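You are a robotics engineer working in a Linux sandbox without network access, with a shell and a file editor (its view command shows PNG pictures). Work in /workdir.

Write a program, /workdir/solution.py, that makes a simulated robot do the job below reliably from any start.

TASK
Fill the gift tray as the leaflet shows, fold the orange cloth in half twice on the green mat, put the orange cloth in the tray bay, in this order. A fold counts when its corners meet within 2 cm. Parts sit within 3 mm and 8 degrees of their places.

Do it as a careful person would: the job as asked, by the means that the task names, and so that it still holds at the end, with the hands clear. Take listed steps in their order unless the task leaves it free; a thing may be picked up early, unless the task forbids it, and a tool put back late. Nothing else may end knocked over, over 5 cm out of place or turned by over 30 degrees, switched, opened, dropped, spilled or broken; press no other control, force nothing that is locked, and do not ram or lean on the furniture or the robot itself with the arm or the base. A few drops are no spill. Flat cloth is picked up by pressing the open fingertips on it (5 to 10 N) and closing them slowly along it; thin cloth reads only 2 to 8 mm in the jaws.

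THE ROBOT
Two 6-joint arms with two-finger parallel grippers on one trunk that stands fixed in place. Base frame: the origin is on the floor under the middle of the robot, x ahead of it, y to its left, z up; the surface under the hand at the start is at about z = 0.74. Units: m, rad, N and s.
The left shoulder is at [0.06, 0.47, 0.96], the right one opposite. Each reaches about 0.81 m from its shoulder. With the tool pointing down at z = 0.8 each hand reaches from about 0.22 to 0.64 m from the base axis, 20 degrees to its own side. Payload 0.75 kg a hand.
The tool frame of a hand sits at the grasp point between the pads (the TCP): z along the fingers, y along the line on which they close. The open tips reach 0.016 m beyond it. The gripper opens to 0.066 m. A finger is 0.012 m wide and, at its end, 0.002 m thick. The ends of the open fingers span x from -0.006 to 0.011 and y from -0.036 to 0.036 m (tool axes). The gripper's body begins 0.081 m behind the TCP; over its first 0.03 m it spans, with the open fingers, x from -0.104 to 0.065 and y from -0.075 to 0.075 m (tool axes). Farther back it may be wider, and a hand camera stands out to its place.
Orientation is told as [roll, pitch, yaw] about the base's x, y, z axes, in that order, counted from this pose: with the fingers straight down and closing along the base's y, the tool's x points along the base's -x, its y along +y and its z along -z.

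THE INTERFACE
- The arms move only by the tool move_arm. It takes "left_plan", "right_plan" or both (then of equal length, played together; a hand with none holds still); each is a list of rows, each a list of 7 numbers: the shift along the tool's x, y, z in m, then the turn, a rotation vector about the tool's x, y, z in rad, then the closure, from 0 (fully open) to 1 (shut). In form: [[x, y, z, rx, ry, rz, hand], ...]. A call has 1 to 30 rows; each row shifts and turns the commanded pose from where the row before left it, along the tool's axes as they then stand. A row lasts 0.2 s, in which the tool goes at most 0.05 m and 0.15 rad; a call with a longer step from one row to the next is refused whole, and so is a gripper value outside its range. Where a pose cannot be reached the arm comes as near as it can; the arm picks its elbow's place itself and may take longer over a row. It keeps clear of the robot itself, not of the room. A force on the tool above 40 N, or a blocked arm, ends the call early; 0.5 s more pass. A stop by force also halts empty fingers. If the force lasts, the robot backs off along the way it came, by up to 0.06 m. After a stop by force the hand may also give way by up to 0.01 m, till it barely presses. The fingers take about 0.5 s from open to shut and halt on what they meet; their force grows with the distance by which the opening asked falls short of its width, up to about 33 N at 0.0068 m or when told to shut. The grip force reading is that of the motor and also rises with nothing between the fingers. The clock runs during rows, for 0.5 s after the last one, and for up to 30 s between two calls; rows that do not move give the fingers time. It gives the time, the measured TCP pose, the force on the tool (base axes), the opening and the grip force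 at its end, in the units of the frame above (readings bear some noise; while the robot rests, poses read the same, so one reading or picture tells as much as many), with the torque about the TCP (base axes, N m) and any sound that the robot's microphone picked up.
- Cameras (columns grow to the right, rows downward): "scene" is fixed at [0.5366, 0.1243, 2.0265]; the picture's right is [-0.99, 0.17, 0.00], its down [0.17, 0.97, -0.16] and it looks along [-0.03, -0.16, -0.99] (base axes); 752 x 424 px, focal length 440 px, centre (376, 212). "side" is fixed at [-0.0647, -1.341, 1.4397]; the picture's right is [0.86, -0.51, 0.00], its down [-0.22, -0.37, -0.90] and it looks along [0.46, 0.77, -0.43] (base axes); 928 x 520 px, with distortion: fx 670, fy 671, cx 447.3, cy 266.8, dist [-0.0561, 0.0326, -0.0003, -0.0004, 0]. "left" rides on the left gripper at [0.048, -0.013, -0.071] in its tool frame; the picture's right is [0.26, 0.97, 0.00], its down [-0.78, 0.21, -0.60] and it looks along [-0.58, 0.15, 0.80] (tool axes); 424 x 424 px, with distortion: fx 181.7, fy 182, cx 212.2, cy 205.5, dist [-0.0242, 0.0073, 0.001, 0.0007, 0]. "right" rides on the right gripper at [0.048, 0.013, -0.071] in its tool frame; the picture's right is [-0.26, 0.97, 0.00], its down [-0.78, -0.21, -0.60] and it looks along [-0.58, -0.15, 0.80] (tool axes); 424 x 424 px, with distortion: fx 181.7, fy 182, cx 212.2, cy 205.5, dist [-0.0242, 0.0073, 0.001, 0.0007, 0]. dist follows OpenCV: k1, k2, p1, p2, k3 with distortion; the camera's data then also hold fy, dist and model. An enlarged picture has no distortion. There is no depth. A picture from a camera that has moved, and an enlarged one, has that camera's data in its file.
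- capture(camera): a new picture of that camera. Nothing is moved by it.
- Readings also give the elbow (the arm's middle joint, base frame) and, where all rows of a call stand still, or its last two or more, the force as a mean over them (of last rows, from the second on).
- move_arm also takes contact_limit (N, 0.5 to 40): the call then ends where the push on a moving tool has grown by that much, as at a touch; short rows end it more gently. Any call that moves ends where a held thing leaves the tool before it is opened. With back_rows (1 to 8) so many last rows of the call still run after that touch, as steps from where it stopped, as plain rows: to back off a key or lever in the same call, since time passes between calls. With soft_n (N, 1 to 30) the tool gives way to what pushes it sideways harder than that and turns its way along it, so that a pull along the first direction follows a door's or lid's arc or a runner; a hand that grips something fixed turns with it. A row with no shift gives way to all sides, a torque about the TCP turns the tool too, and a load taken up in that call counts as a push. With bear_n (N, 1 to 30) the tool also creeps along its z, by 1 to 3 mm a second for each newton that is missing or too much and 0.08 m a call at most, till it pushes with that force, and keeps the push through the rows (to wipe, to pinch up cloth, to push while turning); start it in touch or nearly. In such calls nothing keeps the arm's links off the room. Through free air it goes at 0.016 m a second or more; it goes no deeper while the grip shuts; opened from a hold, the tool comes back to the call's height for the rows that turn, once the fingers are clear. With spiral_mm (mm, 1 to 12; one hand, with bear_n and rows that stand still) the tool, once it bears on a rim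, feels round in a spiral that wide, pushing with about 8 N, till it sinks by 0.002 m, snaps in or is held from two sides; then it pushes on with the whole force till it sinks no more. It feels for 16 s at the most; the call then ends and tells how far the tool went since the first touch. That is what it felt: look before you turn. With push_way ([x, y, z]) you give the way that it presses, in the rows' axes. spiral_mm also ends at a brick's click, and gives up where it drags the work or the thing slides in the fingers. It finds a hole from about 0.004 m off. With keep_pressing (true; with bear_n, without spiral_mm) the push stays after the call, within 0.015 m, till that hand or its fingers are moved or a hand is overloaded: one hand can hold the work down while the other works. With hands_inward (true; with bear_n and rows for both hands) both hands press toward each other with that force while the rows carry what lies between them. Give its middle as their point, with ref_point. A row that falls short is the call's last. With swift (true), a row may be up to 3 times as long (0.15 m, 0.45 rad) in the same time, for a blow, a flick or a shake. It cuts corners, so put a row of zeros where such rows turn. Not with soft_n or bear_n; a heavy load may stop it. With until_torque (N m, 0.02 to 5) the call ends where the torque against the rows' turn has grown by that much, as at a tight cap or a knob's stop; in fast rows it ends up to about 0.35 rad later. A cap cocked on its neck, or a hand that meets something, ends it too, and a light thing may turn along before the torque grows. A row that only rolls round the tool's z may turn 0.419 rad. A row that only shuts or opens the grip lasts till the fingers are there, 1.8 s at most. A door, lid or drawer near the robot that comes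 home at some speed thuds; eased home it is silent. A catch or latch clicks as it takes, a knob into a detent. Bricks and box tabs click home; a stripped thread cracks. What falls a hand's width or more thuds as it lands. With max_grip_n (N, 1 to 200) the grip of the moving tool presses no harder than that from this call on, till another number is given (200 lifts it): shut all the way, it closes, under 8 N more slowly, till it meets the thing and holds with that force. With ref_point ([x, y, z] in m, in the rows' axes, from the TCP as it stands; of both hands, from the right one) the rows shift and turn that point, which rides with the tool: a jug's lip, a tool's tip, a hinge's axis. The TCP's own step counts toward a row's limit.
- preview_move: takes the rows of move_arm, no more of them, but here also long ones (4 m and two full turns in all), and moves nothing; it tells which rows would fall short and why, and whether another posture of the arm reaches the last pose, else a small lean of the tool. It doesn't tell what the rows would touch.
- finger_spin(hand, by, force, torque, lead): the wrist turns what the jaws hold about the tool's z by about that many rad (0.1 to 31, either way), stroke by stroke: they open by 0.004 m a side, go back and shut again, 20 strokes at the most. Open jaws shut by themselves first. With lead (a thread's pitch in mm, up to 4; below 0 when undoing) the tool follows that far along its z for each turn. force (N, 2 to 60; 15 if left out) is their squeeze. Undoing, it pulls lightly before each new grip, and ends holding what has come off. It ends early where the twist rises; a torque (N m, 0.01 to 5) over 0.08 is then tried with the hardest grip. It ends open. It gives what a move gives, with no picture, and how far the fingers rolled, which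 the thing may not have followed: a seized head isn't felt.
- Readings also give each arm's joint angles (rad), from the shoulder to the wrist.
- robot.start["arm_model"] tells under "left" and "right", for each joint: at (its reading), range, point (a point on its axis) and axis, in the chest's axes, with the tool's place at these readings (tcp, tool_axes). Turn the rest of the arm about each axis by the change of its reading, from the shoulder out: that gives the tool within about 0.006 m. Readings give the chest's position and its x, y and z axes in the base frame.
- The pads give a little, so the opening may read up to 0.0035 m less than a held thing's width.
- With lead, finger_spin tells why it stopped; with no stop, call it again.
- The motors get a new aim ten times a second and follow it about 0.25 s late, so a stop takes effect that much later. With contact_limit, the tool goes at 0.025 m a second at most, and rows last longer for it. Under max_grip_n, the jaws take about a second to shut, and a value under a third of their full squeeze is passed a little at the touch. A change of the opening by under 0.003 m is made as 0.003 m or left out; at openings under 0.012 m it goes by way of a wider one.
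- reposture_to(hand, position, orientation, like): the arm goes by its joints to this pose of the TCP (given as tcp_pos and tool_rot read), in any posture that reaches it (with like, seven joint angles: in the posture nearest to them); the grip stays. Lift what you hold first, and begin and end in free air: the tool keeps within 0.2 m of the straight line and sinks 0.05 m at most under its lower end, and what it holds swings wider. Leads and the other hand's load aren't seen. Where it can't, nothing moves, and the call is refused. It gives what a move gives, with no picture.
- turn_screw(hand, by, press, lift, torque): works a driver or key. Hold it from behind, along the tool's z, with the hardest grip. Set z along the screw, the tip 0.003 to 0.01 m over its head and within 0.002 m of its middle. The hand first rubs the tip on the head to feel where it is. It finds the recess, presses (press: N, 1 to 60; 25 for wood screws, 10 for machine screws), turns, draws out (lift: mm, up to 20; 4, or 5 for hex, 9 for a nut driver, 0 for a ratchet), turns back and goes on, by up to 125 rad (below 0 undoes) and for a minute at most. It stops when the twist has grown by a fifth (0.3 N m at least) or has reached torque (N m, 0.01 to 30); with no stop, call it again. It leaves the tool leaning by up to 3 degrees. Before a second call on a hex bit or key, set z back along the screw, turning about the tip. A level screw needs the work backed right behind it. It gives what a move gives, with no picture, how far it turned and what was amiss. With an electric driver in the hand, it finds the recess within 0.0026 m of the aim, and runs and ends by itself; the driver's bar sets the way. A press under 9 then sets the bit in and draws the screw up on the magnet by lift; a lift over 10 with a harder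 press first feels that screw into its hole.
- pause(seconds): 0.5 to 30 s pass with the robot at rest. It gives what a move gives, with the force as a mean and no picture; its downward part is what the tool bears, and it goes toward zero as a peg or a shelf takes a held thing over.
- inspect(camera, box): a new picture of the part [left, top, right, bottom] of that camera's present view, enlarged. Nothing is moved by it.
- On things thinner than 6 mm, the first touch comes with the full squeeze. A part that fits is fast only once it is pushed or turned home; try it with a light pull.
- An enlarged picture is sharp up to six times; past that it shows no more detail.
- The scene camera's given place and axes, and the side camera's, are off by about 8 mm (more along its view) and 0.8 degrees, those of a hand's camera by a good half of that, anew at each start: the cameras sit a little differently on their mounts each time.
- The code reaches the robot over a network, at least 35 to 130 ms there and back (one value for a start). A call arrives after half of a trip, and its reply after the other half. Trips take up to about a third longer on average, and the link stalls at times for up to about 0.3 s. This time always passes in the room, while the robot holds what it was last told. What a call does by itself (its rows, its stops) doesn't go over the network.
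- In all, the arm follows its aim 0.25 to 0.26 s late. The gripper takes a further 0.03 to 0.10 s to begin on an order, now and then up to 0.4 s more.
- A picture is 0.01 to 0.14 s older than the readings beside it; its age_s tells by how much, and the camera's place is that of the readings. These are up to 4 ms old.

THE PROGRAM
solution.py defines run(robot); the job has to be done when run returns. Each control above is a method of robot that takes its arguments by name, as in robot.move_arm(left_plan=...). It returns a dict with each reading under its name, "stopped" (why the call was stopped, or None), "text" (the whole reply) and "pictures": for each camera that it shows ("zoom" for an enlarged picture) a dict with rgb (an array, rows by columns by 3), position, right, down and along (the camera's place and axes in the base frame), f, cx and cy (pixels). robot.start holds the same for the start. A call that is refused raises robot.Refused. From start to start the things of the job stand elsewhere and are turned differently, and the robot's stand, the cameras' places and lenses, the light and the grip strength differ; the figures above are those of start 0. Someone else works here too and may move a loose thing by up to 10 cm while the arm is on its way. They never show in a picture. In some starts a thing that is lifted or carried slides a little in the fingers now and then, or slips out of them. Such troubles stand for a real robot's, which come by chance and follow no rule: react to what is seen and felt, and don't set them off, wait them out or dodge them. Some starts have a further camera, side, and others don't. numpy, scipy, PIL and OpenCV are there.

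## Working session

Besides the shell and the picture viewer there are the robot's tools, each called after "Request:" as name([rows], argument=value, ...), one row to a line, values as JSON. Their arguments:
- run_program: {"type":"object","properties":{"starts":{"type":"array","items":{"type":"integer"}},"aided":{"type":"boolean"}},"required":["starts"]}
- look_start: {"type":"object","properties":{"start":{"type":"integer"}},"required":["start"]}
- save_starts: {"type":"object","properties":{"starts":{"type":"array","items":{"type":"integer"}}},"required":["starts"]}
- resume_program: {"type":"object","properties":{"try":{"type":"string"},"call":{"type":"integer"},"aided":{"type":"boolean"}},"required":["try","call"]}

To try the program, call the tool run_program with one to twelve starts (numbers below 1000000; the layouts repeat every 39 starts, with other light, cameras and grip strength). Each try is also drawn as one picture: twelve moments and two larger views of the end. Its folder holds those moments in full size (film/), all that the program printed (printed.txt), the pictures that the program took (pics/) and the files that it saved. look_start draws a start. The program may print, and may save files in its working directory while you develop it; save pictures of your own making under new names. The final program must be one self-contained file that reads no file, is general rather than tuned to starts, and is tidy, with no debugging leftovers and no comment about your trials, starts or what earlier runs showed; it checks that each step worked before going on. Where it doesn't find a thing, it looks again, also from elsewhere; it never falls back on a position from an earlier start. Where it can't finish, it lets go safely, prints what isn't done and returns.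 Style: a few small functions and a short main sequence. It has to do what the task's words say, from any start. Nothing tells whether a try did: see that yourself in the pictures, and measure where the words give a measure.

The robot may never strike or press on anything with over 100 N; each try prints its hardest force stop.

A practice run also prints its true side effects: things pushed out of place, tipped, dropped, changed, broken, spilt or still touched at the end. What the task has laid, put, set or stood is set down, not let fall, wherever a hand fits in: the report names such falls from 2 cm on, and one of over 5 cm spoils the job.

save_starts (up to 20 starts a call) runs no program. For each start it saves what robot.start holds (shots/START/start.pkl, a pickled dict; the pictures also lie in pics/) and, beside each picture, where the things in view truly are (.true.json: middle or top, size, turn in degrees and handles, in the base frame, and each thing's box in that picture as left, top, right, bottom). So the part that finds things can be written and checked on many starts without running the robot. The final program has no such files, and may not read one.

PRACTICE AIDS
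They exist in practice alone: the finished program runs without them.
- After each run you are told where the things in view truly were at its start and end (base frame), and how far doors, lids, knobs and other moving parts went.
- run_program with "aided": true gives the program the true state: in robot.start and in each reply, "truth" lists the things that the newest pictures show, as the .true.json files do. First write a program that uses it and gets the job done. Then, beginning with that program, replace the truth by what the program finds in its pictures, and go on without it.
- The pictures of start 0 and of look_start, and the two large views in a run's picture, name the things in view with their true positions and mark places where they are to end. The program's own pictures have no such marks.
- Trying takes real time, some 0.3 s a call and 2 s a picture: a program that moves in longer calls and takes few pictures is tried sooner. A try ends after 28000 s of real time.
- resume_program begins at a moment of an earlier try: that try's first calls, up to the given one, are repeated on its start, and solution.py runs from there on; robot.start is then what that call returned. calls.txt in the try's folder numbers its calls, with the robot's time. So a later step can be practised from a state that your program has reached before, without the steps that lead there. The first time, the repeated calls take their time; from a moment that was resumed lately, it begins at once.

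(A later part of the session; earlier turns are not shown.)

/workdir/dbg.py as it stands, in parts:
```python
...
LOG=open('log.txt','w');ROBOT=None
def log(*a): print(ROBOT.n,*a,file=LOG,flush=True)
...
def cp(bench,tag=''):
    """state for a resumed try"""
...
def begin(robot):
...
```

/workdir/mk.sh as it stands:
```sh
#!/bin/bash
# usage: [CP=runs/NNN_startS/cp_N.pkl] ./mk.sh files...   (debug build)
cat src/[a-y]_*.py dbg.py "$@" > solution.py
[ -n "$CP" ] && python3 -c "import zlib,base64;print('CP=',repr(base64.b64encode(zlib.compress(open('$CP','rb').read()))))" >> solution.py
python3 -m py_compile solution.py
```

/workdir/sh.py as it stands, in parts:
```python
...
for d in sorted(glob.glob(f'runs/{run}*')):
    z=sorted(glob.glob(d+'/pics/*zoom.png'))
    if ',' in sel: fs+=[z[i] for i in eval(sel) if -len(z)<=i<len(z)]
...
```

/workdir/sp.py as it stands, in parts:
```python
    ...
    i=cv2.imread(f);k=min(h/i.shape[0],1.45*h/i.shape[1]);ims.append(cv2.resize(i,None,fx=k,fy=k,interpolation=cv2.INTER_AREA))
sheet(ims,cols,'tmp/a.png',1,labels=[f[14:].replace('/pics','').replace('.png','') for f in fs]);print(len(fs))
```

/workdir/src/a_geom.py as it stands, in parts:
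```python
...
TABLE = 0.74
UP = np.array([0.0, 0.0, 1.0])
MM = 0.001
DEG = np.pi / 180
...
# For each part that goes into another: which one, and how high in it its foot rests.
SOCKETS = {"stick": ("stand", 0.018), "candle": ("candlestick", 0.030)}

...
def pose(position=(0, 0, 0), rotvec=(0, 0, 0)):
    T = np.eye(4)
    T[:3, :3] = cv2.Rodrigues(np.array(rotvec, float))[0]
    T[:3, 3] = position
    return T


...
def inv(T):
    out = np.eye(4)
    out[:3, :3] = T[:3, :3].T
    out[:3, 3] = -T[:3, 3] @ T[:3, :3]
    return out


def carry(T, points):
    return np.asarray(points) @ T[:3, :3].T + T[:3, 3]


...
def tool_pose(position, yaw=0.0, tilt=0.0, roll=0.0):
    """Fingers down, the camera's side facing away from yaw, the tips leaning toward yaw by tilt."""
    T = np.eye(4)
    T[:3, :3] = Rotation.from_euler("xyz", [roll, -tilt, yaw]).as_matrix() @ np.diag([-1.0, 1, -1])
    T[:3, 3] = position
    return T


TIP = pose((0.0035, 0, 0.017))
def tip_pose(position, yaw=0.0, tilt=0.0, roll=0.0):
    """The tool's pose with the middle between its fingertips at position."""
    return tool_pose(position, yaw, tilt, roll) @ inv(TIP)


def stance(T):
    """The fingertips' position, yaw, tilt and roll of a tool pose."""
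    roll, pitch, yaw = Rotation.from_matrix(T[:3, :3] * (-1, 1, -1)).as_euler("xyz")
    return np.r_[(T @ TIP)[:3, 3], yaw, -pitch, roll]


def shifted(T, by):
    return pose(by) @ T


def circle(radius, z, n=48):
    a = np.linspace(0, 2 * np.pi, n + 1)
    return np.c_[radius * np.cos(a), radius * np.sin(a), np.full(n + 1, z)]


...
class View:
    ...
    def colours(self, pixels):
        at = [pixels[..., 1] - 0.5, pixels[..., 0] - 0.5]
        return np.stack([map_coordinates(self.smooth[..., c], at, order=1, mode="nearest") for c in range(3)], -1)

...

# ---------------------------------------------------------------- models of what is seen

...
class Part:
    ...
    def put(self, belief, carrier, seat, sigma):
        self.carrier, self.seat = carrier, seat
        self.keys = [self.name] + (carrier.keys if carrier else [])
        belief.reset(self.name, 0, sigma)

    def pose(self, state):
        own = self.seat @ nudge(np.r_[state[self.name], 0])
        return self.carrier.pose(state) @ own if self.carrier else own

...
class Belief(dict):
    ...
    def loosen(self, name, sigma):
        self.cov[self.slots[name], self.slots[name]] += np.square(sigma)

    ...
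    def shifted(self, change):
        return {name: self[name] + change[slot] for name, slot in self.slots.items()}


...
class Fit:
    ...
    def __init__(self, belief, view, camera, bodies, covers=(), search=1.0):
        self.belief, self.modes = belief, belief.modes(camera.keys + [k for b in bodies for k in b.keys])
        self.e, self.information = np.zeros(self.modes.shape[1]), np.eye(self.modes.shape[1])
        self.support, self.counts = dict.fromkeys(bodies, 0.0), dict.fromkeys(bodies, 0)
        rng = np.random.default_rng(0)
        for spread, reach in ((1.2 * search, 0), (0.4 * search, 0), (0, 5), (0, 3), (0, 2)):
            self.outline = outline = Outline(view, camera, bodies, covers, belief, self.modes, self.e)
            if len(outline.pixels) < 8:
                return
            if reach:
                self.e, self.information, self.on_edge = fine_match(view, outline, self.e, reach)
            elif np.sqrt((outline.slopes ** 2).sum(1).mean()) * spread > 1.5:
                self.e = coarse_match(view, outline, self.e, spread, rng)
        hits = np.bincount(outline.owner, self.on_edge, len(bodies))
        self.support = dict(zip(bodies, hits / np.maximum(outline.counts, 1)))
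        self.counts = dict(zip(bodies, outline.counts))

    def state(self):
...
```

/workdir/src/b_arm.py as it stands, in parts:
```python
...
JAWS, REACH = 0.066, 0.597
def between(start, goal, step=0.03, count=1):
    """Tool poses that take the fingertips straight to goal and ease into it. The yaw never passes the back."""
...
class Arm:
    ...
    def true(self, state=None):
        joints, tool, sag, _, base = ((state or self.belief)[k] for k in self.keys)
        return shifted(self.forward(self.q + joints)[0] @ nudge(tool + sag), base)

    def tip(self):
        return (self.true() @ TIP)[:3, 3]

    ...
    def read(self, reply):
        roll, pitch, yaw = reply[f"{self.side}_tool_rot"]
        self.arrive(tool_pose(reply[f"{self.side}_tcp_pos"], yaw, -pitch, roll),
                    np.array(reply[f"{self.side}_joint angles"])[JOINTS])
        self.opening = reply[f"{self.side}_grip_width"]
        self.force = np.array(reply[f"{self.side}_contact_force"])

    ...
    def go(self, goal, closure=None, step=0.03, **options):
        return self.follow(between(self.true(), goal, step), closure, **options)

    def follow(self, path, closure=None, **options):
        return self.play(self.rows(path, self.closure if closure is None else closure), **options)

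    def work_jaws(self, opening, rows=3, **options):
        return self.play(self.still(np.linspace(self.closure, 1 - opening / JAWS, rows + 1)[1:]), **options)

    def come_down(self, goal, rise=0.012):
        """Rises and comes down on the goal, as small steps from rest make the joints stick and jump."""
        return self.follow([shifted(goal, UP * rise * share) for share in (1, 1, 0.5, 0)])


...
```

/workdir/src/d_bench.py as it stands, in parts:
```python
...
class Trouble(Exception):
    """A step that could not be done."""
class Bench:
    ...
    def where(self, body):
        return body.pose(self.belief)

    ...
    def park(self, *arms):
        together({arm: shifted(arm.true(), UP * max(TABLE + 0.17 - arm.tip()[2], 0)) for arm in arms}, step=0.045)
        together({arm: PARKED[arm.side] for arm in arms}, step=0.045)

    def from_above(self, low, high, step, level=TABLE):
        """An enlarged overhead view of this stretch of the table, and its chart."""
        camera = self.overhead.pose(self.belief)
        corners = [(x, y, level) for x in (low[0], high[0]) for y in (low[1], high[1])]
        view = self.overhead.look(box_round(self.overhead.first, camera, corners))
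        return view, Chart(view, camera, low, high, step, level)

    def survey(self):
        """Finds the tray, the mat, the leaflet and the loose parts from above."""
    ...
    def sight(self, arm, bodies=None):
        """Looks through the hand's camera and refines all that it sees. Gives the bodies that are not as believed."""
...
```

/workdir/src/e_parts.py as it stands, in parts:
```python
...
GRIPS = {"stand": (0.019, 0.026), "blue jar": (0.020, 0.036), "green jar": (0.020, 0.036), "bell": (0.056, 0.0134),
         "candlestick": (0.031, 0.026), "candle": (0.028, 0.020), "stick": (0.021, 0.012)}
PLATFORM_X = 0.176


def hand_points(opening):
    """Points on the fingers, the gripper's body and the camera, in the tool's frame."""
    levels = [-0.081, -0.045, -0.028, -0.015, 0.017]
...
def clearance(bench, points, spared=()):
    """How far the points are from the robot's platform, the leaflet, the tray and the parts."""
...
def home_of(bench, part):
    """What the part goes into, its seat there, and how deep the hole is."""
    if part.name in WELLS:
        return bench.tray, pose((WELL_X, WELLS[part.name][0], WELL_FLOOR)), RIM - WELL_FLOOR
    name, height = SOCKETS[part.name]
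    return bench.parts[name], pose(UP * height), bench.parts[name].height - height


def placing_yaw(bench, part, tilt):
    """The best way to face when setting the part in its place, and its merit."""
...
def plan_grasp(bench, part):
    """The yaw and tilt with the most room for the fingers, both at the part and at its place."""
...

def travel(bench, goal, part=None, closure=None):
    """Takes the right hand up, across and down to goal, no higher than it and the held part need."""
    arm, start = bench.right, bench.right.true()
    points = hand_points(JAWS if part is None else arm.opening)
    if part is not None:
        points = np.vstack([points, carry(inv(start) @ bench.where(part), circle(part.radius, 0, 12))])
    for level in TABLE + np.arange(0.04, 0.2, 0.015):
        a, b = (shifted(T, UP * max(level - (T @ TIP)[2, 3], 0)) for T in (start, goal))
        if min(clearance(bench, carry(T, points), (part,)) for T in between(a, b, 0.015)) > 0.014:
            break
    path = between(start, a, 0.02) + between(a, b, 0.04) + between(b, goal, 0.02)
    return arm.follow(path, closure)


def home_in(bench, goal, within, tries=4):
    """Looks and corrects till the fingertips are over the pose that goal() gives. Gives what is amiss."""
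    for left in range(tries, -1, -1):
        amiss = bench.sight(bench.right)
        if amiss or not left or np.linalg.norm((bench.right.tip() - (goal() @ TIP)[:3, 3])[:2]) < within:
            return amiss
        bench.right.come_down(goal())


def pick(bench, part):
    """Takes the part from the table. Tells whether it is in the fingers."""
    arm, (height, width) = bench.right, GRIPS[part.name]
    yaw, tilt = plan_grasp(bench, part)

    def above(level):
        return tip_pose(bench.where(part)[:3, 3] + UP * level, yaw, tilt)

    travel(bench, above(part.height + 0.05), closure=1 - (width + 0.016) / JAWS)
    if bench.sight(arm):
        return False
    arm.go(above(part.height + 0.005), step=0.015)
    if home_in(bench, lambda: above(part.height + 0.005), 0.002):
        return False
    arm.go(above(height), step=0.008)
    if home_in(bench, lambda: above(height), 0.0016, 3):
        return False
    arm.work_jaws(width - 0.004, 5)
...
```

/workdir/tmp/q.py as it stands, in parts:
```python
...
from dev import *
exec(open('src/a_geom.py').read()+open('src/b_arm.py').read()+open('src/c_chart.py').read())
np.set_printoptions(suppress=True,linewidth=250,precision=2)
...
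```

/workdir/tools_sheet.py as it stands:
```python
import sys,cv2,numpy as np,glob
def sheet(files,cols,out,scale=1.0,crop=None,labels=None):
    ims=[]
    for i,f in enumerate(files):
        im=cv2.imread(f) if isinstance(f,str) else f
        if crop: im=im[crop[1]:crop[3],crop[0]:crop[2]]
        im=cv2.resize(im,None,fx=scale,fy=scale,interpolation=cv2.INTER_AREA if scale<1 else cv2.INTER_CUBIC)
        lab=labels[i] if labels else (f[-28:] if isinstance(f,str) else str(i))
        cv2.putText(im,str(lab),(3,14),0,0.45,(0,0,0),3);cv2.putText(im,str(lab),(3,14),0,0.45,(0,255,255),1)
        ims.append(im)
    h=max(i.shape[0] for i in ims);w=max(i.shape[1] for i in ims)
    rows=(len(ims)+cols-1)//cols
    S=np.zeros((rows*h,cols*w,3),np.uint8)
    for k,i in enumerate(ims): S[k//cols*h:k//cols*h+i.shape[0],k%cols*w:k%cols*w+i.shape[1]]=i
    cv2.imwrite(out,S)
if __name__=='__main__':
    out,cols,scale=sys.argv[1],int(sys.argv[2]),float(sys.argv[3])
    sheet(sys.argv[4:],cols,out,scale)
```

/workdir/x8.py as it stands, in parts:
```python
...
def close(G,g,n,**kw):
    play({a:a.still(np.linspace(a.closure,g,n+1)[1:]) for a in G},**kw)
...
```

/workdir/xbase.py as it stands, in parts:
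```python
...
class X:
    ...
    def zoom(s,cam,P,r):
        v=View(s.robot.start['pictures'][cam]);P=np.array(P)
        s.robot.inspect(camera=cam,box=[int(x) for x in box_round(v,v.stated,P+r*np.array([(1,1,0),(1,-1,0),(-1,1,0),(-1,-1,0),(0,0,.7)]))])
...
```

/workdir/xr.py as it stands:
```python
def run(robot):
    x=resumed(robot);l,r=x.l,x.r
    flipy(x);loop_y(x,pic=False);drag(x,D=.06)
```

Request:
run_program(starts=[0], aided=true)

```text
start 0: the program ran to its end; ended at 214 s after 149 calls; force stops 0; side effects: none; picture: runs/070_start0/film.png
truly, at the start (base frame, m): incense stand middle [0.468, -0.21, 0.757], turned -124.0 degrees; blue powder jar middle [0.315, -0.227, 0.765], turned -81.0 degrees; brass bell middle [0.558, -0.192, 0.779], turned -79.0 degrees; green powder jar middle [0.501, -0.125, 0.765], turned -156.0 degrees; brass candlestick middle [0.375, -0.098, 0.763], turned -52.0 degrees; white candle middle [0.251, -0.197, 0.765], turned 13.0 degrees; stubby incense stick middle [0.426, -0.217, 0.758], turned 46.0 degrees; orange cloth middle [0.4, 0.147, 0.742], its own corners [[0.238, 0.32, 0.74], [0.222, -0.01, 0.74], [0.561, -0.027, 0.74], [0.578, 0.303, 0.74]], 100% lying open; green mat top [0.547, -0.08, 0.74], turned -90.0 degrees; tray bay top [0.365, -0.385, 0.745], turned -90.0 degrees; red-lined gift tray middle [0.396, -0.385, 0.752], turned -90.0 degrees
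truly, at the end (base frame, m): incense stand middle [0.512, -0.292, 0.769], turned 177.0 degrees; blue powder jar middle [0.512, -0.333, 0.777], turned -81.0 degrees; brass bell middle [0.512, -0.382, 0.791], turned -80.0 degrees; green powder jar middle [0.512, -0.432, 0.777], turned -155.0 degrees; brass candlestick middle [0.512, -0.477, 0.775], turned -52.0 degrees; white candle middle [0.251, -0.197, 0.765], turned 13.0 degrees; stubby incense stick middle [0.426, -0.217, 0.758], turned 46.0 degrees; orange cloth middle [0.4, 0.147, 0.742], its own corners [[0.238, 0.32, 0.74], [0.222, -0.01, 0.74], [0.561, -0.027, 0.74], [0.578, 0.303, 0.74]], 100% lying open; green mat top [0.547, -0.08, 0.74], turned -90.0 degrees; tray bay top [0.365, -0.385, 0.745], turned -90.0 degrees; gold parcel middle [0.337, -0.775, 0.757], turned -85.0 degrees; wick packet middle [0.447, -0.775, 0.755], turned -93.0 degrees; floor fan vanes middle [0.447, 0.785, 0.99], turned to 0.0 degrees (shut 0.0, open 180.0); red-lined gift tray middle [0.396, -0.385, 0.752], turned -90.0 degrees; teal box lid flap middle [0.412, -0.883, 0.741], turned to 0.0 degrees (shut 90.0, open 0.0)
truly, parts that move: floor fan vanes turns from 0 (shut) to 180 (open) degrees: 0 at the start, 0 to 0 on the way, 0 at the end; teal box lid flap turns from 90 (shut) to 0 (open) degrees: 0 at the start, 0 to 0 on the way, 0 at the end
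found 7
  down stand [ 0.  -0.3  0.1] [ 1.5 -0.5  6.9]
stand [-30.   0.] 0.0249 True 25
  down blue jar [ 0.3 -1.1  0.4] [0.5 0.9 5.9]
blue jar [-90.   0.] 0.0342 True 50
  down candlestick [ 0.3 -0.   1.4] [-0.9 -0.3  7.1]
candlestick [90.  0.] 0.0266 True 71
  down green jar [-0.1 -0.7  1.1] [-2.8 -1.   8.4]
green jar [90.  0.] 0.0345 True 92
  down bell [-0.2  1.1  0.2] [ 0.3 -1.   2.9]
bell [-90. -10.] 0.0126 True 119
stick not picked
stick not picked
stick not picked
```

```bash
cd /workdir; cat > lg.sh <<'E'
#!/bin/bash
# lg.sh START|- FROM TO
d=$(ls -d runs/*_start${1/-/*} | tail -1); awk -v a=$2 -v b=$3 '$1>=a && $1<=b' $d/log.txt | cut -c1-${4:-220}
E
chmod +x lg.sh; ./lg.sh 0 0 26; ./lg.sh 0 118 130
cat > fs.py <<'E'
import sys
from tools_sheet import *
# fs.py START|- HEIGHT COLS n n n ... (fit pictures; p12 = pics/012_*)
d=sorted(glob.glob('runs/*_start'+sys.argv[1].replace('-','*')) if '_' not in sys.argv[1] else glob.glob('runs/'+sys.argv[1]))[-1];h=int(sys.argv[2]);fs=[]
for a in sys.argv[4:]:
    if ':' in a:
        lo,hi=map(int,a.split(':'));fs+=[f for f in sorted(glob.glob(d+'/*.jpg'),key=lambda f:f[-7:]) if lo<=int(f[-7:-4])<=hi]
    elif a[0]=='p': fs+=glob.glob(d+'/pics/%03d_*.png'%int(a[1:]))
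    elif a[0]=='z': fs+=[sorted(glob.glob(d+'/pics/*zoom.png'))[int(a[1:])]]
    else: fs+=glob.glob(d+'/*%03d.jpg'%int(a))
ims=[]
for f in fs:
    i=cv2.imread(f);k=min(h/i.shape[0],1.45*h/i.shape[1]);ims.append(cv2.resize(i,None,fx=k,fy=k,interpolation=cv2.INTER_AREA))
sheet(ims,int(sys.argv[3]),'tmp/a.png',1,labels=[f.split('/')[-1][:-4] for f in fs])
E
python3 fs.py 0 450 3 11 13 20 22 25 121
```

```text
6 sight r tray1.0(308) fing0.9(161) stand0.9(18) blue ja1.0(72) green j0.9(14) candles1.0(10) stick1.0(24) mat0.7(88) d [3.8 3.  0.1] [-0.4  0.9 -1.3] tip [ 317.9 -378.8  914.7] 
8 sight r tray0.8(157) fing0.9(162) stand0.9(36) blue ja1.0(68) green j1.0(41) bell0.4(7) candles0.9(20) candle1.0(63) stick0.9(21) mat0.9(107) d [ 2.4 -2.4 -0.3] [-0.6 -0.5 -0.5] tip [ 378.8 -221.2  883.2] 
8 checkpoint stand
8 stand [-30.   0.] 0.5831687450408936
10 sight r tray1.0(123) fing0.9(153) stand0.9(54) blue ja1.0(32) green j0.8(92) bell0.9(13) stick1.0(30) mat0.3(51) d [-1.4 -1.2 -0.9] [-0.1  0.2 -0.3] tip [ 464.8 -209.4  824.9] 
12 sight r tray1.0(101) fing0.9(153) stand1.0(71) green j0.9(131) stick1.0(49) mat0.3(55) d [-0.8  0.1  0.8] [ 0.1 -0.   0.1] tip [ 465.1 -207.2  778.6] 
14 sight r tray1.0(95) fing0.8(153) stand1.0(81) green j0.9(105) stick1.0(59) mat0.3(58) d [-0.4  0.1  0.1] [-0.   0.  -0.1] tip [ 464.3 -208.2  759.2] 
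18 sight r tray1.0(203) fing0.8(119) stand1.0(64) stick1.0(63) mat1.0(30) d [-1.4  0.5  0.5] [ 0.  -0.1 -0. ] tip [ 509.3 -289.   804.3] 
20 sight r tray1.0(188) fing0.8(119) stand0.9(69) stick1.0(60) mat1.0(30) d [-1.1  0.9  0.3] [ 0. -0. -0.] tip [ 508.5 -288.3  791.4] 
22 sight r tray1.0(177) fing0.7(120) stand0.9(36) stick0.9(36) mat1.0(32) d [-0.9  1.  -0.2] [ 0.1  0.1 -0. ] tip [ 508.  -289.1  769.9] 
25 sight r tray1.0(231) fing0.9(151) stand1.0(41) stick1.0(67) mat1.0(43) d [-1.2  1.1  0.3] [-0.1 -0.1 -0.1] tip [ 507.1 -289.3  799.7] 
25 checkpoint blue jar
25 blue jar [-90.   0.] 0.6105167865753174
119 sight r tray0.9(190) fing0.9(147) stand1.0(49) blue ja1.0(52) green j1.0(23) bell0.7(13) candles0.9(23) mat1.0(24) d [-1.4  1.6 -1.6] [-0.1  0.   0.2] tip [ 508.7 -379.7  850.7] 
119 checkpoint stick
119 stick [-90.   0.] 0.6035997867584229
121 sight r tray0.8(127) fing0.8(148) candle1.0(56) stick1.0(28) mat1.0(51) d [-1.   1.3 -0.2] [-0.  -0.1  0. ] tip [ 422.7 -214.9  828.4] 
123 sight r tray0.6(69) fing0.8(148) candle1.0(26) stick1.0(41) mat1.0(54) d [-0.8  1.2  0.2] [ 0.  0. -0.] tip [ 421.3 -214.6  782. ] 
125 sight r tray0.5(59) fing0.8(148) stick1.0(50) mat1.0(41) d [-1.2  1.1 -0.2] [-0.1  0.1 -0. ] tip [ 422.  -216.2  760.6] AMISS ['bell']
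```

View /workdir/tmp/a.png

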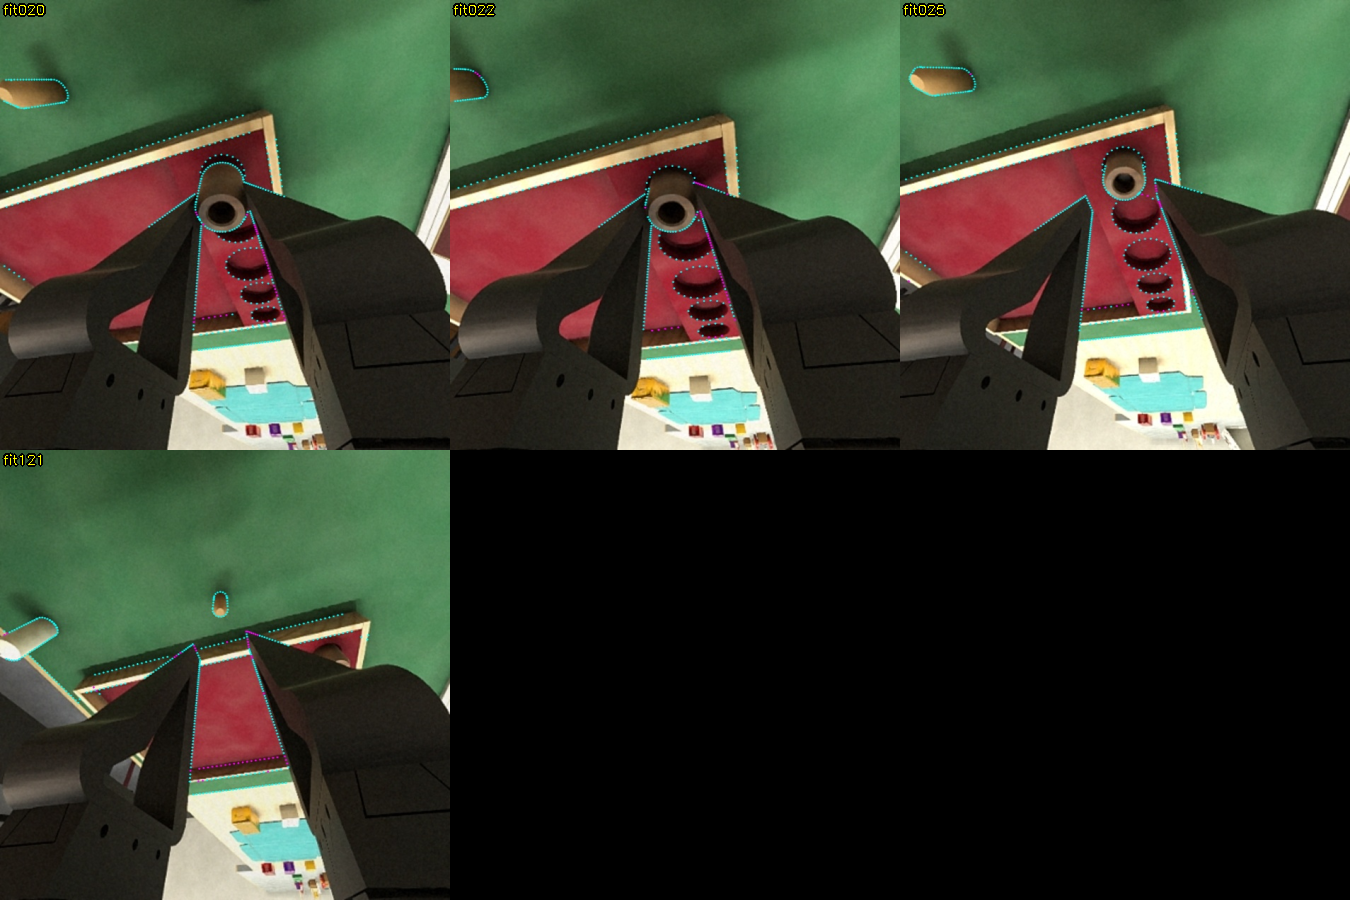

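```bash
cd /workdir; python3 - <<'E'
s=open('src/a_geom.py').read()
s=s.replace('''        hits = np.bincount(outline.owner, self.on_edge, len(bodies))
        self.support = dict(zip(bodies, hits / np.maximum(outline.counts, 1)))
        self.counts = dict(zip(bodies, outline.counts))
''','''        hits = np.bincount(outline.owner, self.on_edge, len(bodies))
        counts = np.bincount(outline.owner, self.on_edge | ~is_black(view.colours(outline.pixels)), len(bodies))
        self.support, self.counts = dict(zip(bodies, hits / np.maximum(counts, 1))), dict(zip(bodies, counts))
''')
s=s.replace('''# ---------------------------------------------------------------- models of what''','''def is_black(rgb):
    return (rgb.max(-1) < 70) & (np.ptp(rgb, axis=-1) < 16)


# ---------------------------------------------------------------- models of what''')
open('src/a_geom.py','w').write(s)
E
cat > rs.sh <<'E'
#!/bin/bash
# usage: ./rs.sh runs/NNN_startS/cp_N.pkl 'python statements' [extra files]
printf 'def run(robot):\n    b=begin(robot);l,r=b.arms\n    %s\n' "$2" > xr.py
CP=$1 ./mk.sh "${@:3}" xr.py
E
./rs.sh runs/070_start0/cp_119.pkl 'for n in("stick","candle"): print(pick(b,b.parts[n]) and place(b,b.parts[n]))'
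```

```text
(no output)
```

Request:
resume_program(try="070_start0", call=119, aided=true)

```text
start 0: the program ran to its end; ended at 254 s after 67 calls; force stops 0; side effects: none; picture: runs/071_start0/film.png
truly, at the start (base frame, m): incense stand middle [0.468, -0.21, 0.757], turned -124.0 degrees; blue powder jar middle [0.315, -0.227, 0.765], turned -81.0 degrees; brass bell middle [0.558, -0.192, 0.779], turned -79.0 degrees; green powder jar middle [0.501, -0.125, 0.765], turned -156.0 degrees; brass candlestick middle [0.375, -0.098, 0.763], turned -52.0 degrees; white candle middle [0.251, -0.197, 0.765], turned 13.0 degrees; stubby incense stick middle [0.426, -0.217, 0.758], turned 46.0 degrees; orange cloth middle [0.4, 0.147, 0.742], its own corners [[0.238, 0.32, 0.74], [0.222, -0.01, 0.74], [0.561, -0.027, 0.74], [0.578, 0.303, 0.74]], 100% lying open; green mat top [0.547, -0.08, 0.74], turned -90.0 degrees; tray bay top [0.365, -0.385, 0.745], turned -90.0 degrees; red-lined gift tray middle [0.396, -0.385, 0.752], turned -90.0 degrees
truly, at the end (base frame, m): incense stand middle [0.512, -0.291, 0.769], turned 178.0 degrees; blue powder jar middle [0.512, -0.333, 0.777], turned -81.0 degrees; brass bell middle [0.512, -0.382, 0.791], turned -80.0 degrees; green powder jar middle [0.512, -0.432, 0.777], turned -155.0 degrees; brass candlestick middle [0.513, -0.476, 0.775], turned -53.0 degrees; white candle middle [0.513, -0.475, 0.807], turned 101.0 degrees; stubby incense stick middle [0.512, -0.291, 0.792], turned 54.0 degrees; orange cloth middle [0.4, 0.147, 0.742], its own corners [[0.238, 0.32, 0.74], [0.222, -0.01, 0.74], [0.561, -0.027, 0.74], [0.578, 0.303, 0.74]], 100% lying open; green mat top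 [0.547, -0.08, 0.74], turned -90.0 degrees; tray bay top [0.365, -0.385, 0.745], turned -90.0 degrees; red-lined gift tray middle [0.396, -0.385, 0.752], turned -90.0 degrees; wick packet middle [0.447, -0.775, 0.755], turned -93.0 degrees; leaflet middle [0.763, -0.252, 0.873], turned -88.0 degrees; gold parcel middle [0.337, -0.775, 0.757], turned -85.0 degrees; floor fan vanes middle [0.447, 0.785, 0.99], turned to 0.0 degrees (shut 0.0, open 180.0); teal box lid flap middle [0.412, -0.883, 0.741], turned to 0.0 degrees (shut 90.0, open 0.0)
truly, parts that move: floor fan vanes turns from 0 (shut) to 180 (open) degrees: 0 at the start, 0 to 0 on the way, 0 at the end; teal box lid flap turns from 90 (shut) to 0 (open) degrees: 0 at the start, 0 to 0 on the way, 0 at the end
  down stick [ 0.9 -0.2  4.3] [-2.3 -1.  11.1]
  down stick [1.3 1.1 5.7] [-3.3 -1.6 13.6]
  down stick [0.8 0.7 6. ] [-1.3 -0.1 11.4]
  down stick [0.9 0.7 6. ] [-0.6 -0.6 11.9]
True
  down candle [0.4 1.2 0.9] [-0.4 -0.8  7. ]
True
```

```bash
cd /workdir; python3 - <<'E'
s=open('src/a_geom.py').read()
s=s.replace('("stand", 0.018), "candle": ("candlestick", 0.030)','("stand", 0.022), "candle": ("candlestick", 0.0295)')
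open('src/a_geom.py','w').write(s)
s=open('src/e_parts.py').read()
s=s.replace('"candle": (0.028, 0.020), "stick": (0.021, 0.012)','"candle": (0.025, 0.020), "stick": (0.018, 0.012)')
s=s.replace('''PLATFORM_X = 0.176
''','''PLATFORM_X = 0.176
IN_HAND = np.array([0.0015, 0.0007, 0.0015, 1 * DEG, 2 * DEG])
IN_PLACE = np.array([0.001, 0.001, 0.001, 1 * DEG, 1 * DEG])
ORDER = ["stand", "blue jar", "candlestick", "green jar", "bell", "stick", "candle"]
''')
a=s.index('def travel');s=s[:a]+'''def travel(bench, goal, part=None, closure=None):
    """Takes the right hand up, across and down to goal. A held part goes no higher than it needs to."""
    arm, start = bench.right, bench.right.true()
    points = hand_points(JAWS if part is None else arm.opening)
    if part is not None:
        points = np.vstack([points, carry(inv(start) @ bench.where(part), circle(part.radius, 0, 12))])
    for level in TABLE + np.arange(0.11 if part is None else 0.04, 0.2, 0.01):
        a, b = (shifted(T, UP * max(level - (T @ TIP)[2, 3], 0)) for T in (start, goal))
        if min(clearance(bench, carry(T, points), (part,)) for T in between(a, b, 0.015)[1:] or [b]) > 0.014:
            break
    return arm.follow(between(start, a, 0.02) + between(a, b, 0.04) + between(b, goal, 0.02), closure)


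def all_is_well(bench, part):
    """Looks through the right hand's camera. Tells whether the part, the tray and what is loose are as believed."""
    amiss = bench.sight(bench.right)
    if part in amiss and part.carrier is bench.right.fingers and holds(bench.right, part):
        bench.belief.loosen(part.name, IN_HAND * (2, 1, 4, 1, 5))
        amiss = bench.sight(bench.right)
    return not any(body in (part, bench.tray) or body.carrier is None for body in amiss)


def holds(arm, part):
    return 0.008 < arm.opening < 2 * part.radius + 0.002


def home_in(bench, part, goal, within, tries=4):
    """Looks and corrects till the fingertips are over the pose that goal() gives."""
    for left in range(tries, -1, -1):
        if not all_is_well(bench, part):
            return False
        if not left or np.linalg.norm((bench.right.tip() - (goal() @ TIP)[:3, 3])[:2]) < within:
            return True
        bench.right.come_down(goal())


def pick(bench, part):
    """Takes the part from the table. Tells whether it is in the fingers."""
    arm, (height, width) = bench.right, GRIPS[part.name]
    yaw, tilt = plan_grasp(bench, part)

    def above(level):
        return tip_pose(bench.where(part)[:3, 3] + UP * level, yaw, tilt)

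    travel(bench, above(part.height + 0.05), closure=1 - (width + 0.016) / JAWS)
    if not all_is_well(bench, part):
        return False
    arm.go(above(part.height + 0.005), step=0.015)
    if not home_in(bench, part, lambda: above(part.height + 0.005), 0.002):
        return False
    arm.go(above(height), step=0.008)
    if not home_in(bench, part, lambda: above(height), 0.0016, 3):
        return False
    arm.work_jaws(width - 0.004, 5)
    arm.work_jaws(0, 2)
    if abs(arm.opening - width) > 0.0045:
        arm.work_jaws(width + 0.016)
        return False
    seat = inv(arm.true()) @ pose(bench.where(part)[:3, 3], UP * yaw)
    seat[1, 3] = 0
    part.put(bench.belief, arm.fingers, seat, IN_HAND)
    return True


def place(bench, part):
    """Sets the held part into its place. Tells whether it was let go there."""
    arm, (holder, seat, depth) = bench.right, home_of(bench, part)
    yaw, _ = placing_yaw(bench, part, stance(arm.true())[4])

    def above(level):
        foot = (bench.where(holder) @ seat)[:3, 3] + UP * level
        return pose(foot, UP * yaw) @ inv(bench.where(part)) @ arm.true()

    travel(bench, above(depth + 0.025), part)
    bench.belief.loosen(part.name, IN_HAND)
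    if not (holds(arm, part) and all_is_well(bench, part)):
        return False
    for _ in range(4):
        arm.go(above(depth + 0.006), step=0.008)
        if not (home_in(bench, part, lambda: above(depth + 0.006), 0.001) and holds(arm, part)):
            return False
        arm.follow([above(depth + 0.018)] * 2 + [above(z) for z in np.linspace(depth + 0.012, -0.001, 6)])
        bench.belief.loosen(part.name, IN_HAND)
        bench.sight(arm)
        off = (inv(bench.where(holder) @ seat) @ bench.where(part))[:3, 3]
        log("down", part.name, (off / MM).round(1), arm.force)
        if off[2] < 0.005:
            arm.work_jaws(GRIPS[part.name][1] + 0.011, 4)
            part.put(bench.belief, holder, seat, IN_PLACE)
            arm.go(shifted(arm.true(), UP * (part.height - GRIPS[part.name][0] + 0.02)), step=0.01)
            return True
    return False


def set_part(bench, part):
    """Gets one part into its place, looking afresh whenever something is not as believed."""
    arm = bench.right
    for _ in range(7):
        if part.seat is not None and (part.carrier is arm.fingers or pick(bench, part)) and place(bench, part):
            if part not in bench.sight(arm):
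                return
        log("again", part.name, arm.opening)
        if part.carrier is not arm.fingers or not holds(arm, part):
            part.carrier = None
        bench.park(arm)
        bench.survey()
    raise Trouble(f"the {part.name} is not in its place")


def fill_tray(bench):
    for name in ORDER:
        set_part(bench, bench.parts[name])
'''
open('src/e_parts.py','w').write(s)
E
cat > y3.py <<'E'
def run(robot):
    b=begin(robot);b.park(*b.arms);b.survey()
    x,y=b.belief['tray'][:2]
    for p,yaw,tilt in(((.32,y,.93),0,10),((.38,y+.17,.9),60,0)):
        b.right.go(tool_pose(p,yaw*DEG,tilt*DEG),step=.045);b.sight(b.right)
    try:
        for name in ORDER: cp(b,name);set_part(b,b.parts[name])
    except Trouble as e: print(e)
    b.park(b.right);cp(b,'filled');b.from_above((x,y-.13),(x+.2,y+.13),.01)
    LOG.close();print(''.join(l[:110].rstrip()+'\n' for l in open('log.txt') if 'STOP' in l or 'again' in l),ROBOT.n)
E
./mk.sh y3.py
```

```text
(no output)
```

Request:
run_program(starts=[26,16,12,36,19,30], aided=true)

```text
start 26: the program ran to its end; ended at 170 s after 112 calls; force stops 0; side effects: none; picture: runs/072_start26/film.png
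truly, at the start (base frame, m): incense stand middle [0.64, -0.279, 0.757], turned 61.0 degrees; blue powder jar middle [0.573, -0.253, 0.765], turned -34.0 degrees; brass bell middle [0.311, -0.193, 0.779], turned 134.0 degrees; green powder jar middle [0.404, -0.229, 0.765], turned 25.0 degrees; brass candlestick middle [0.429, -0.147, 0.763], turned -25.0 degrees; white candle middle [0.499, -0.204, 0.765], turned -28.0 degrees; stubby incense stick middle [0.668, -0.196, 0.758], turned -98.0 degrees; orange cloth middle [0.529, 0.063, 0.742], its own corners [[0.359, 0.227, 0.74], [0.359, -0.102, 0.74], [0.699, -0.103, 0.74], [0.699, 0.227, 0.74]], 100% lying open; green mat top [0.597, -0.13, 0.74], turned -90.0 degrees; tray bay top [0.415, -0.435, 0.745], turned -90.0 degrees; red-lined gift tray middle [0.446, -0.435, 0.752], turned -90.0 degrees
truly, at the end (base frame, m): incense stand middle [0.561, -0.342, 0.769], turned -12.0 degrees; blue powder jar middle [0.561, -0.383, 0.777], turned -33.0 degrees; brass bell middle [0.311, -0.193, 0.779], turned 134.0 degrees; green powder jar middle [0.404, -0.229, 0.765], turned 25.0 degrees; brass candlestick middle [0.429, -0.147, 0.763], turned -25.0 degrees; white candle middle [0.499, -0.204, 0.765], turned -28.0 degrees; stubby incense stick middle [0.668, -0.196, 0.758], turned -98.0 degrees; orange cloth middle [0.529, 0.063, 0.742], its own corners [[0.359, 0.227, 0.74], [0.359, -0.102, 0.74], [0.699, -0.103, 0.74], [0.699, 0.227, 0.74]], 100% lying open; green mat top [0.597, -0.13, 0.74], turned -90.0 degrees; tray bay top [0.415, -0.435, 0.745], turned -90.0 degrees; gold parcel middle [0.387, -0.825, 0.757], turned -85.0 degrees; floor fan vanes middle [0.497, 0.734, 0.99], turned to 0.0 degrees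 (shut 0.0, open 180.0); red-lined gift tray middle [0.446, -0.435, 0.752], turned -90.0 degrees; wick packet middle [0.497, -0.825, 0.755], turned -93.0 degrees
truly, parts that move: floor fan vanes turns from 0 (shut) to 180 (open) degrees: 0 at the start, 0 to 0 on the way, 0 at the end
the candlestick is not in its place
57 again candlestick 0.0423
65 again candlestick 0.0423
73 again candlestick 0.0423
81 again candlestick 0.0423
89 again candlestick 0.0423
97 again candlestick 0.0423
105 again candlestick 0.0423
 112

start 16: the program ran to its end; ended at 227 s after 170 calls; force stops 0; side effects: none; picture: runs/072_start16/film.png
truly, at the start (base frame, m): incense stand middle [0.435, 0.005, 0.757], turned 19.0 degrees; blue powder jar middle [0.38, -0.052, 0.765], turned -39.0 degrees; brass bell middle [0.481, -0.104, 0.779], turned -53.0 degrees; green powder jar middle [0.547, -0.015, 0.765], turned -46.0 degrees; brass candlestick middle [0.306, -0.022, 0.763], turned -83.0 degrees; white candle middle [0.238, -0.02, 0.765], turned 129.0 degrees; stubby incense stick middle [0.274, -0.094, 0.758], turned -152.0 degrees; orange cloth middle [0.434, 0.256, 0.742], its own corners [[0.285, 0.439, 0.74], [0.245, 0.112, 0.74], [0.583, 0.071, 0.74], [0.622, 0.399, 0.74]], 100% lying open; green mat top [0.547, 0.02, 0.74], turned -90.0 degrees; tray bay top [0.365, -0.285, 0.745], turned -90.0 degrees; red-lined gift tray middle [0.396, -0.285, 0.752], turned -90.0 degrees
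truly, at the end (base frame, m): incense stand middle [0.513, -0.191, 0.769], turned 34.0 degrees; blue powder jar middle [0.512, -0.231, 0.777], turned -39.0 degrees; brass bell middle [0.513, -0.282, 0.791], turned -53.0 degrees; green powder jar middle [0.511, -0.331, 0.777], turned -2.0 degrees; brass candlestick middle [0.512, -0.378, 0.775], turned -83.0 degrees; white candle middle [0.512, -0.377, 0.807], turned -141.0 degrees; stubby incense stick middle [0.513, -0.191, 0.792], turned -151.0 degrees; orange cloth middle [0.434, 0.256, 0.742], its own corners [[0.285, 0.439, 0.74], [0.245, 0.112, 0.74], [0.583, 0.071, 0.74], [0.622, 0.399, 0.74]], 100% lying open; green mat top [0.547, 0.02, 0.74], turned -90.0 degrees; tray bay top [0.365, -0.285, 0.745], turned -90.0 degrees; gold parcel middle [0.337, -0.675, 0.757], turned -85.0 degrees; wick packet middle [0.447, -0.675, 0.755], turned -93.0 degrees; teal box lid flap middle [0.412, -0.783, 0.741], turned to 0.0 degrees (shut 90.0, open 0.0); teal box left lid wing middle [0.275, -0.896, 0.741], turned to 0.0 degrees (shut 90.0, open 0.0); teal box lid middle [0.412, -0.9, 0.741], turned to 0.0 degrees (shut 90.0, open 0.0)
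truly, parts that move: teal box lid flap turns from 90 (shut) to 0 (open) degrees: 0 at the start, 0 to 0 on the way, 0 at the end; teal box left lid wing turns from 90 (shut) to 0 (open) degrees: 0 at the start, 0 to 0 on the way, 0 at the end; teal box lid turns from 90 (shut) to 0 (open) degrees: 0 at the start, 0 to 0 on the way, 0 at the end
 170

start 12: the program ran to its end; ended at 253 s after 180 calls; force stops 0; side effects: none; picture: runs/072_start12/film.png
truly, at the start (base frame, m): incense stand middle [0.384, -0.133, 0.757], turned 12.0 degrees; blue powder jar middle [0.564, -0.191, 0.765], turned 104.0 degrees; brass bell middle [0.626, -0.204, 0.779], turned -90.0 degrees; green powder jar middle [0.473, -0.18, 0.765], turned -114.0 degrees; brass candlestick middle [0.331, -0.193, 0.763], turned 169.0 degrees; white candle middle [0.447, -0.124, 0.765], turned -30.0 degrees; stubby incense stick middle [0.274, -0.158, 0.758], turned -166.0 degrees; orange cloth middle [0.423, 0.176, 0.742], its own corners [[0.263, 0.35, 0.74], [0.243, 0.021, 0.74], [0.583, 0.0, 0.74], [0.602, 0.331, 0.74]], 100% lying open; green mat top [0.547, -0.08, 0.74], turned -90.0 degrees; tray bay top [0.365, -0.385, 0.745], turned -90.0 degrees; red-lined gift tray middle [0.396, -0.385, 0.752], turned -90.0 degrees; leaflet middle [0.784, -0.351, 0.873], turned -86.0 degrees
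truly, at the end (base frame, m): incense stand middle [0.511, -0.291, 0.769], turned 12.0 degrees; blue powder jar middle [0.512, -0.332, 0.777], turned 29.0 degrees; brass bell middle [0.511, -0.382, 0.791], turned -179.0 degrees; green powder jar middle [0.511, -0.432, 0.777], turned -114.0 degrees; brass candlestick middle [0.512, -0.477, 0.775], turned 169.0 degrees; white candle middle [0.513, -0.478, 0.807], turned -30.0 degrees; stubby incense stick middle [0.511, -0.292, 0.792], turned -167.0 degrees; orange cloth middle [0.423, 0.176, 0.742], its own corners [[0.263, 0.35, 0.74], [0.243, 0.021, 0.74], [0.583, 0.0, 0.74], [0.602, 0.331, 0.74]], 100% lying open; green mat top [0.547, -0.08, 0.74], turned -90.0 degrees; tray bay top [0.365, -0.385, 0.745], turned -90.0 degrees; gold parcel middle [0.337, -0.775, 0.757], turned -85.0 degrees; wick packet middle [0.447, -0.775, 0.755], turned -93.0 degrees; floor fan vanes middle [0.447, 0.785, 0.99], turned to 0.0 degrees (shut 0.0, open 180.0); red-lined gift tray middle [0.396, -0.385, 0.752], turned -90.0 degrees; teal box lid flap middle [0.412, -0.883, 0.741], turned to 0.0 degrees (shut 90.0, open 0.0)
truly, parts that move: floor fan vanes turns from 0 (shut) to 180 (open) degrees: 0 at the start, 0 to 0 on the way, 0 at the end; teal box lid flap turns from 90 (shut) to 0 (open) degrees: 0 at the start, 0 to 0 on the way, 0 at the end
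45 again blue jar 0.0516
 180

start 36: the program ran to its end; ended at 222 s after 177 calls; force stops 0; side effects: none; picture: runs/072_start36/film.png
truly, at the start (base frame, m): incense stand middle [0.586, -0.135, 0.757], turned -35.0 degrees; blue powder jar middle [0.349, -0.14, 0.765], turned -58.0 degrees; brass bell middle [0.511, -0.204, 0.779], turned 55.0 degrees; green powder jar middle [0.372, -0.208, 0.765], turned -166.0 degrees; brass candlestick middle [0.284, -0.201, 0.763], turned 75.0 degrees; white candle middle [0.471, -0.147, 0.765], turned 16.0 degrees; stubby incense stick middle [0.452, -0.111, 0.758], turned 92.0 degrees; orange cloth middle [0.47, 0.129, 0.742], its own corners [[0.285, 0.277, 0.74], [0.316, -0.051, 0.74], [0.655, -0.02, 0.74], [0.624, 0.309, 0.74]], 100% lying open; green mat top [0.547, -0.08, 0.74], turned -90.0 degrees; tray bay top [0.365, -0.385, 0.745], turned -90.0 degrees; red-lined gift tray middle [0.396, -0.385, 0.752], turned -90.0 degrees; leaflet middle [0.73, -0.237, 0.873], turned -92.0 degrees
truly, at the end (base frame, m): incense stand middle [0.513, -0.291, 0.769], turned -35.0 degrees; blue powder jar middle [0.511, -0.332, 0.777], turned -58.0 degrees; brass bell middle [0.513, -0.384, 0.791], turned 56.0 degrees; green powder jar middle [0.512, -0.43, 0.777], turned -167.0 degrees; brass candlestick middle [0.512, -0.477, 0.775], turned 75.0 degrees; white candle middle [0.512, -0.476, 0.807], turned 15.0 degrees; stubby incense stick middle [0.513, -0.292, 0.792], turned 78.0 degrees; orange cloth middle [0.47, 0.129, 0.742], its own corners [[0.285, 0.277, 0.74], [0.316, -0.051, 0.74], [0.655, -0.02, 0.74], [0.624, 0.309, 0.74]], 100% lying open; green mat top [0.547, -0.08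, 0.74], turned -90.0 degrees; tray bay top [0.365, -0.385, 0.745], turned -90.0 degrees; gold parcel middle [0.337, -0.775, 0.757], turned -85.0 degrees; wick packet middle [0.447, -0.775, 0.755], turned -93.0 degrees; floor fan vanes middle [0.447, 0.785, 0.99], turned to 0.0 degrees (shut 0.0, open 180.0); red-lined gift tray middle [0.396, -0.385, 0.752], turned -90.0 degrees; teal box lid flap middle [0.412, -0.883, 0.741], turned to 0.0 degrees (shut 90.0, open 0.0)
truly, parts that move: floor fan vanes turns from 0 (shut) to 180 (open) degrees: 0 at the start, 0 to 0 on the way, 0 at the end; teal box lid flap turns from 90 (shut) to 0 (open) degrees: 0 at the start, 0 to 0 on the way, 0 at the end
 177

start 19: the program ran to its end; ended at 226 s after 169 calls; force stops 0; side effects: none; picture: runs/072_start19/film.png
truly, at the start (base frame, m): incense stand middle [0.342, -0.14, 0.757], turned 102.0 degrees; blue powder jar middle [0.361, -0.213, 0.765], turned 73.0 degrees; brass bell middle [0.572, -0.184, 0.779], turned 65.0 degrees; green powder jar middle [0.588, -0.286, 0.765], turned 86.0 degrees; brass candlestick middle [0.397, -0.097, 0.763], turned -49.0 degrees; white candle middle [0.499, -0.12, 0.765], turned -63.0 degrees; stubby incense stick middle [0.46, -0.157, 0.758], turned 124.0 degrees; orange cloth middle [0.402, 0.143, 0.742], its own corners [[0.211, 0.282, 0.74], [0.256, -0.044, 0.74], [0.593, 0.002, 0.74], [0.548, 0.329, 0.74]], 100% lying open; green mat top [0.547, -0.08, 0.74], turned -90.0 degrees; tray bay top [0.365, -0.385, 0.745], turned -90.0 degrees; red-lined gift tray middle [0.396, -0.385, 0.752], turned -90.0 degrees; leaflet middle [0.761, -0.159, 0.873], turned -91.0 degrees
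truly, at the end (base frame, m): incense stand middle [0.513, -0.291, 0.769], turned 102.0 degrees; blue powder jar middle [0.513, -0.331, 0.777], turned 73.0 degrees; brass bell middle [0.511, -0.382, 0.791], turned 95.0 degrees; green powder jar middle [0.512, -0.431, 0.777], turned 26.0 degrees; brass candlestick middle [0.512, -0.478, 0.775], turned -50.0 degrees; white candle middle [0.513, -0.478, 0.807], turned -62.0 degrees; stubby incense stick middle [0.513, -0.291, 0.792], turned 123.0 degrees; orange cloth middle [0.402, 0.143, 0.742], its own corners [[0.211, 0.282, 0.74], [0.256, -0.044, 0.74], [0.593, 0.002, 0.74], [0.548, 0.329, 0.74]], 100% lying open; green mat top [0.547, -0.08, 0.74], turned -90.0 degrees; tray bay top [0.365, -0.385, 0.745], turned -90.0 degrees; gold parcel middle [0.337, -0.775, 0.757], turned -85.0 degrees; wick packet middle [0.447, -0.775, 0.755], turned -93.0 degrees; floor fan vanes middle [0.447, 0.784, 0.99], turned to 0.0 degrees (shut 0.0, open 180.0); red-lined gift tray middle [0.396, -0.385, 0.752], turned -90.0 degrees; teal box lid flap middle [0.412, -0.883, 0.741], turned to 0.0 degrees (shut 90.0, open 0.0)
truly, parts that move: floor fan vanes turns from 0 (shut) to 180 (open) degrees: 0 at the start, 0 to 0 on the way, 0 at the end; teal box lid flap turns from 90 (shut) to 0 (open) degrees: 0 at the start, 0 to 0 on the way, 0 at the end
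 169

start 30: the program ran to its end; ended at 256 s after 189 calls; force stops 0; side effects: none; picture: runs/072_start30/film.png
truly, at the start (base frame, m): incense stand middle [0.526, -0.207, 0.757], turned -169.0 degrees; blue powder jar middle [0.605, -0.418, 0.765], turned 145.0 degrees; brass bell middle [0.572, -0.301, 0.779], turned 139.0 degrees; green powder jar middle [0.358, -0.265, 0.765], turned -14.0 degrees; brass candlestick middle [0.279, -0.298, 0.763], turned -128.0 degrees; white candle middle [0.461, -0.225, 0.765], turned -2.0 degrees; stubby incense stick middle [0.427, -0.302, 0.758], turned 3.0 degrees; orange cloth middle [0.439, 0.009, 0.742], its own corners [[0.257, 0.16, 0.74], [0.282, -0.168, 0.74], [0.621, -0.144, 0.74], [0.596, 0.185, 0.74]], 100% lying open; green mat top [0.547, -0.18, 0.74], turned -90.0 degrees; tray bay top [0.365, -0.485, 0.745], turned -90.0 degrees; red-lined gift tray middle [0.396, -0.485, 0.752], turned -90.0 degrees; leaflet middle [0.768, -0.468, 0.873], turned -82.0 degrees
truly, at the end (base frame, m): incense stand middle [0.512, -0.392, 0.769], turned -169.0 degrees; blue powder jar middle [0.512, -0.433, 0.777], turned 145.0 degrees; brass bell middle [0.513, -0.483, 0.791], turned 139.0 degrees; green powder jar middle [0.512, -0.53, 0.777], turned -13.0 degrees; brass candlestick middle [0.513, -0.578, 0.775], turned -127.0 degrees; white candle middle [0.513, -0.577, 0.807], turned -3.0 degrees; stubby incense stick middle [0.513, -0.392, 0.792], turned 4.0 degrees; orange cloth middle [0.439, 0.009, 0.742], its own corners [[0.257, 0.16, 0.74], [0.282, -0.168, 0.74], [0.621, -0.144, 0.74], [0.596, 0.185, 0.74]], 100% lying open; green mat top [0.547, -0.18, 0.74], turned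 -90.0 degrees; tray bay top [0.365, -0.485, 0.745], turned -90.0 degrees; floor fan vanes middle [0.447, 0.684, 0.99], turned to 0.0 degrees (shut 0.0, open 180.0); red-lined gift tray middle [0.396, -0.485, 0.752], turned -90.0 degrees; gold parcel middle [0.337, -0.875, 0.757], turned -85.0 degrees; wick packet middle [0.447, -0.875, 0.755], turned -93.0 degrees
truly, parts that move: floor fan vanes turns from 0 (shut) to 180 (open) degrees: 0 at the start, 0 to 0 on the way, 0 at the end; teal box lid flap turns from 90 (shut) to 0 (open) degrees: 0 at the start, 0 to 0 on the way, 0 at the end
 189
```

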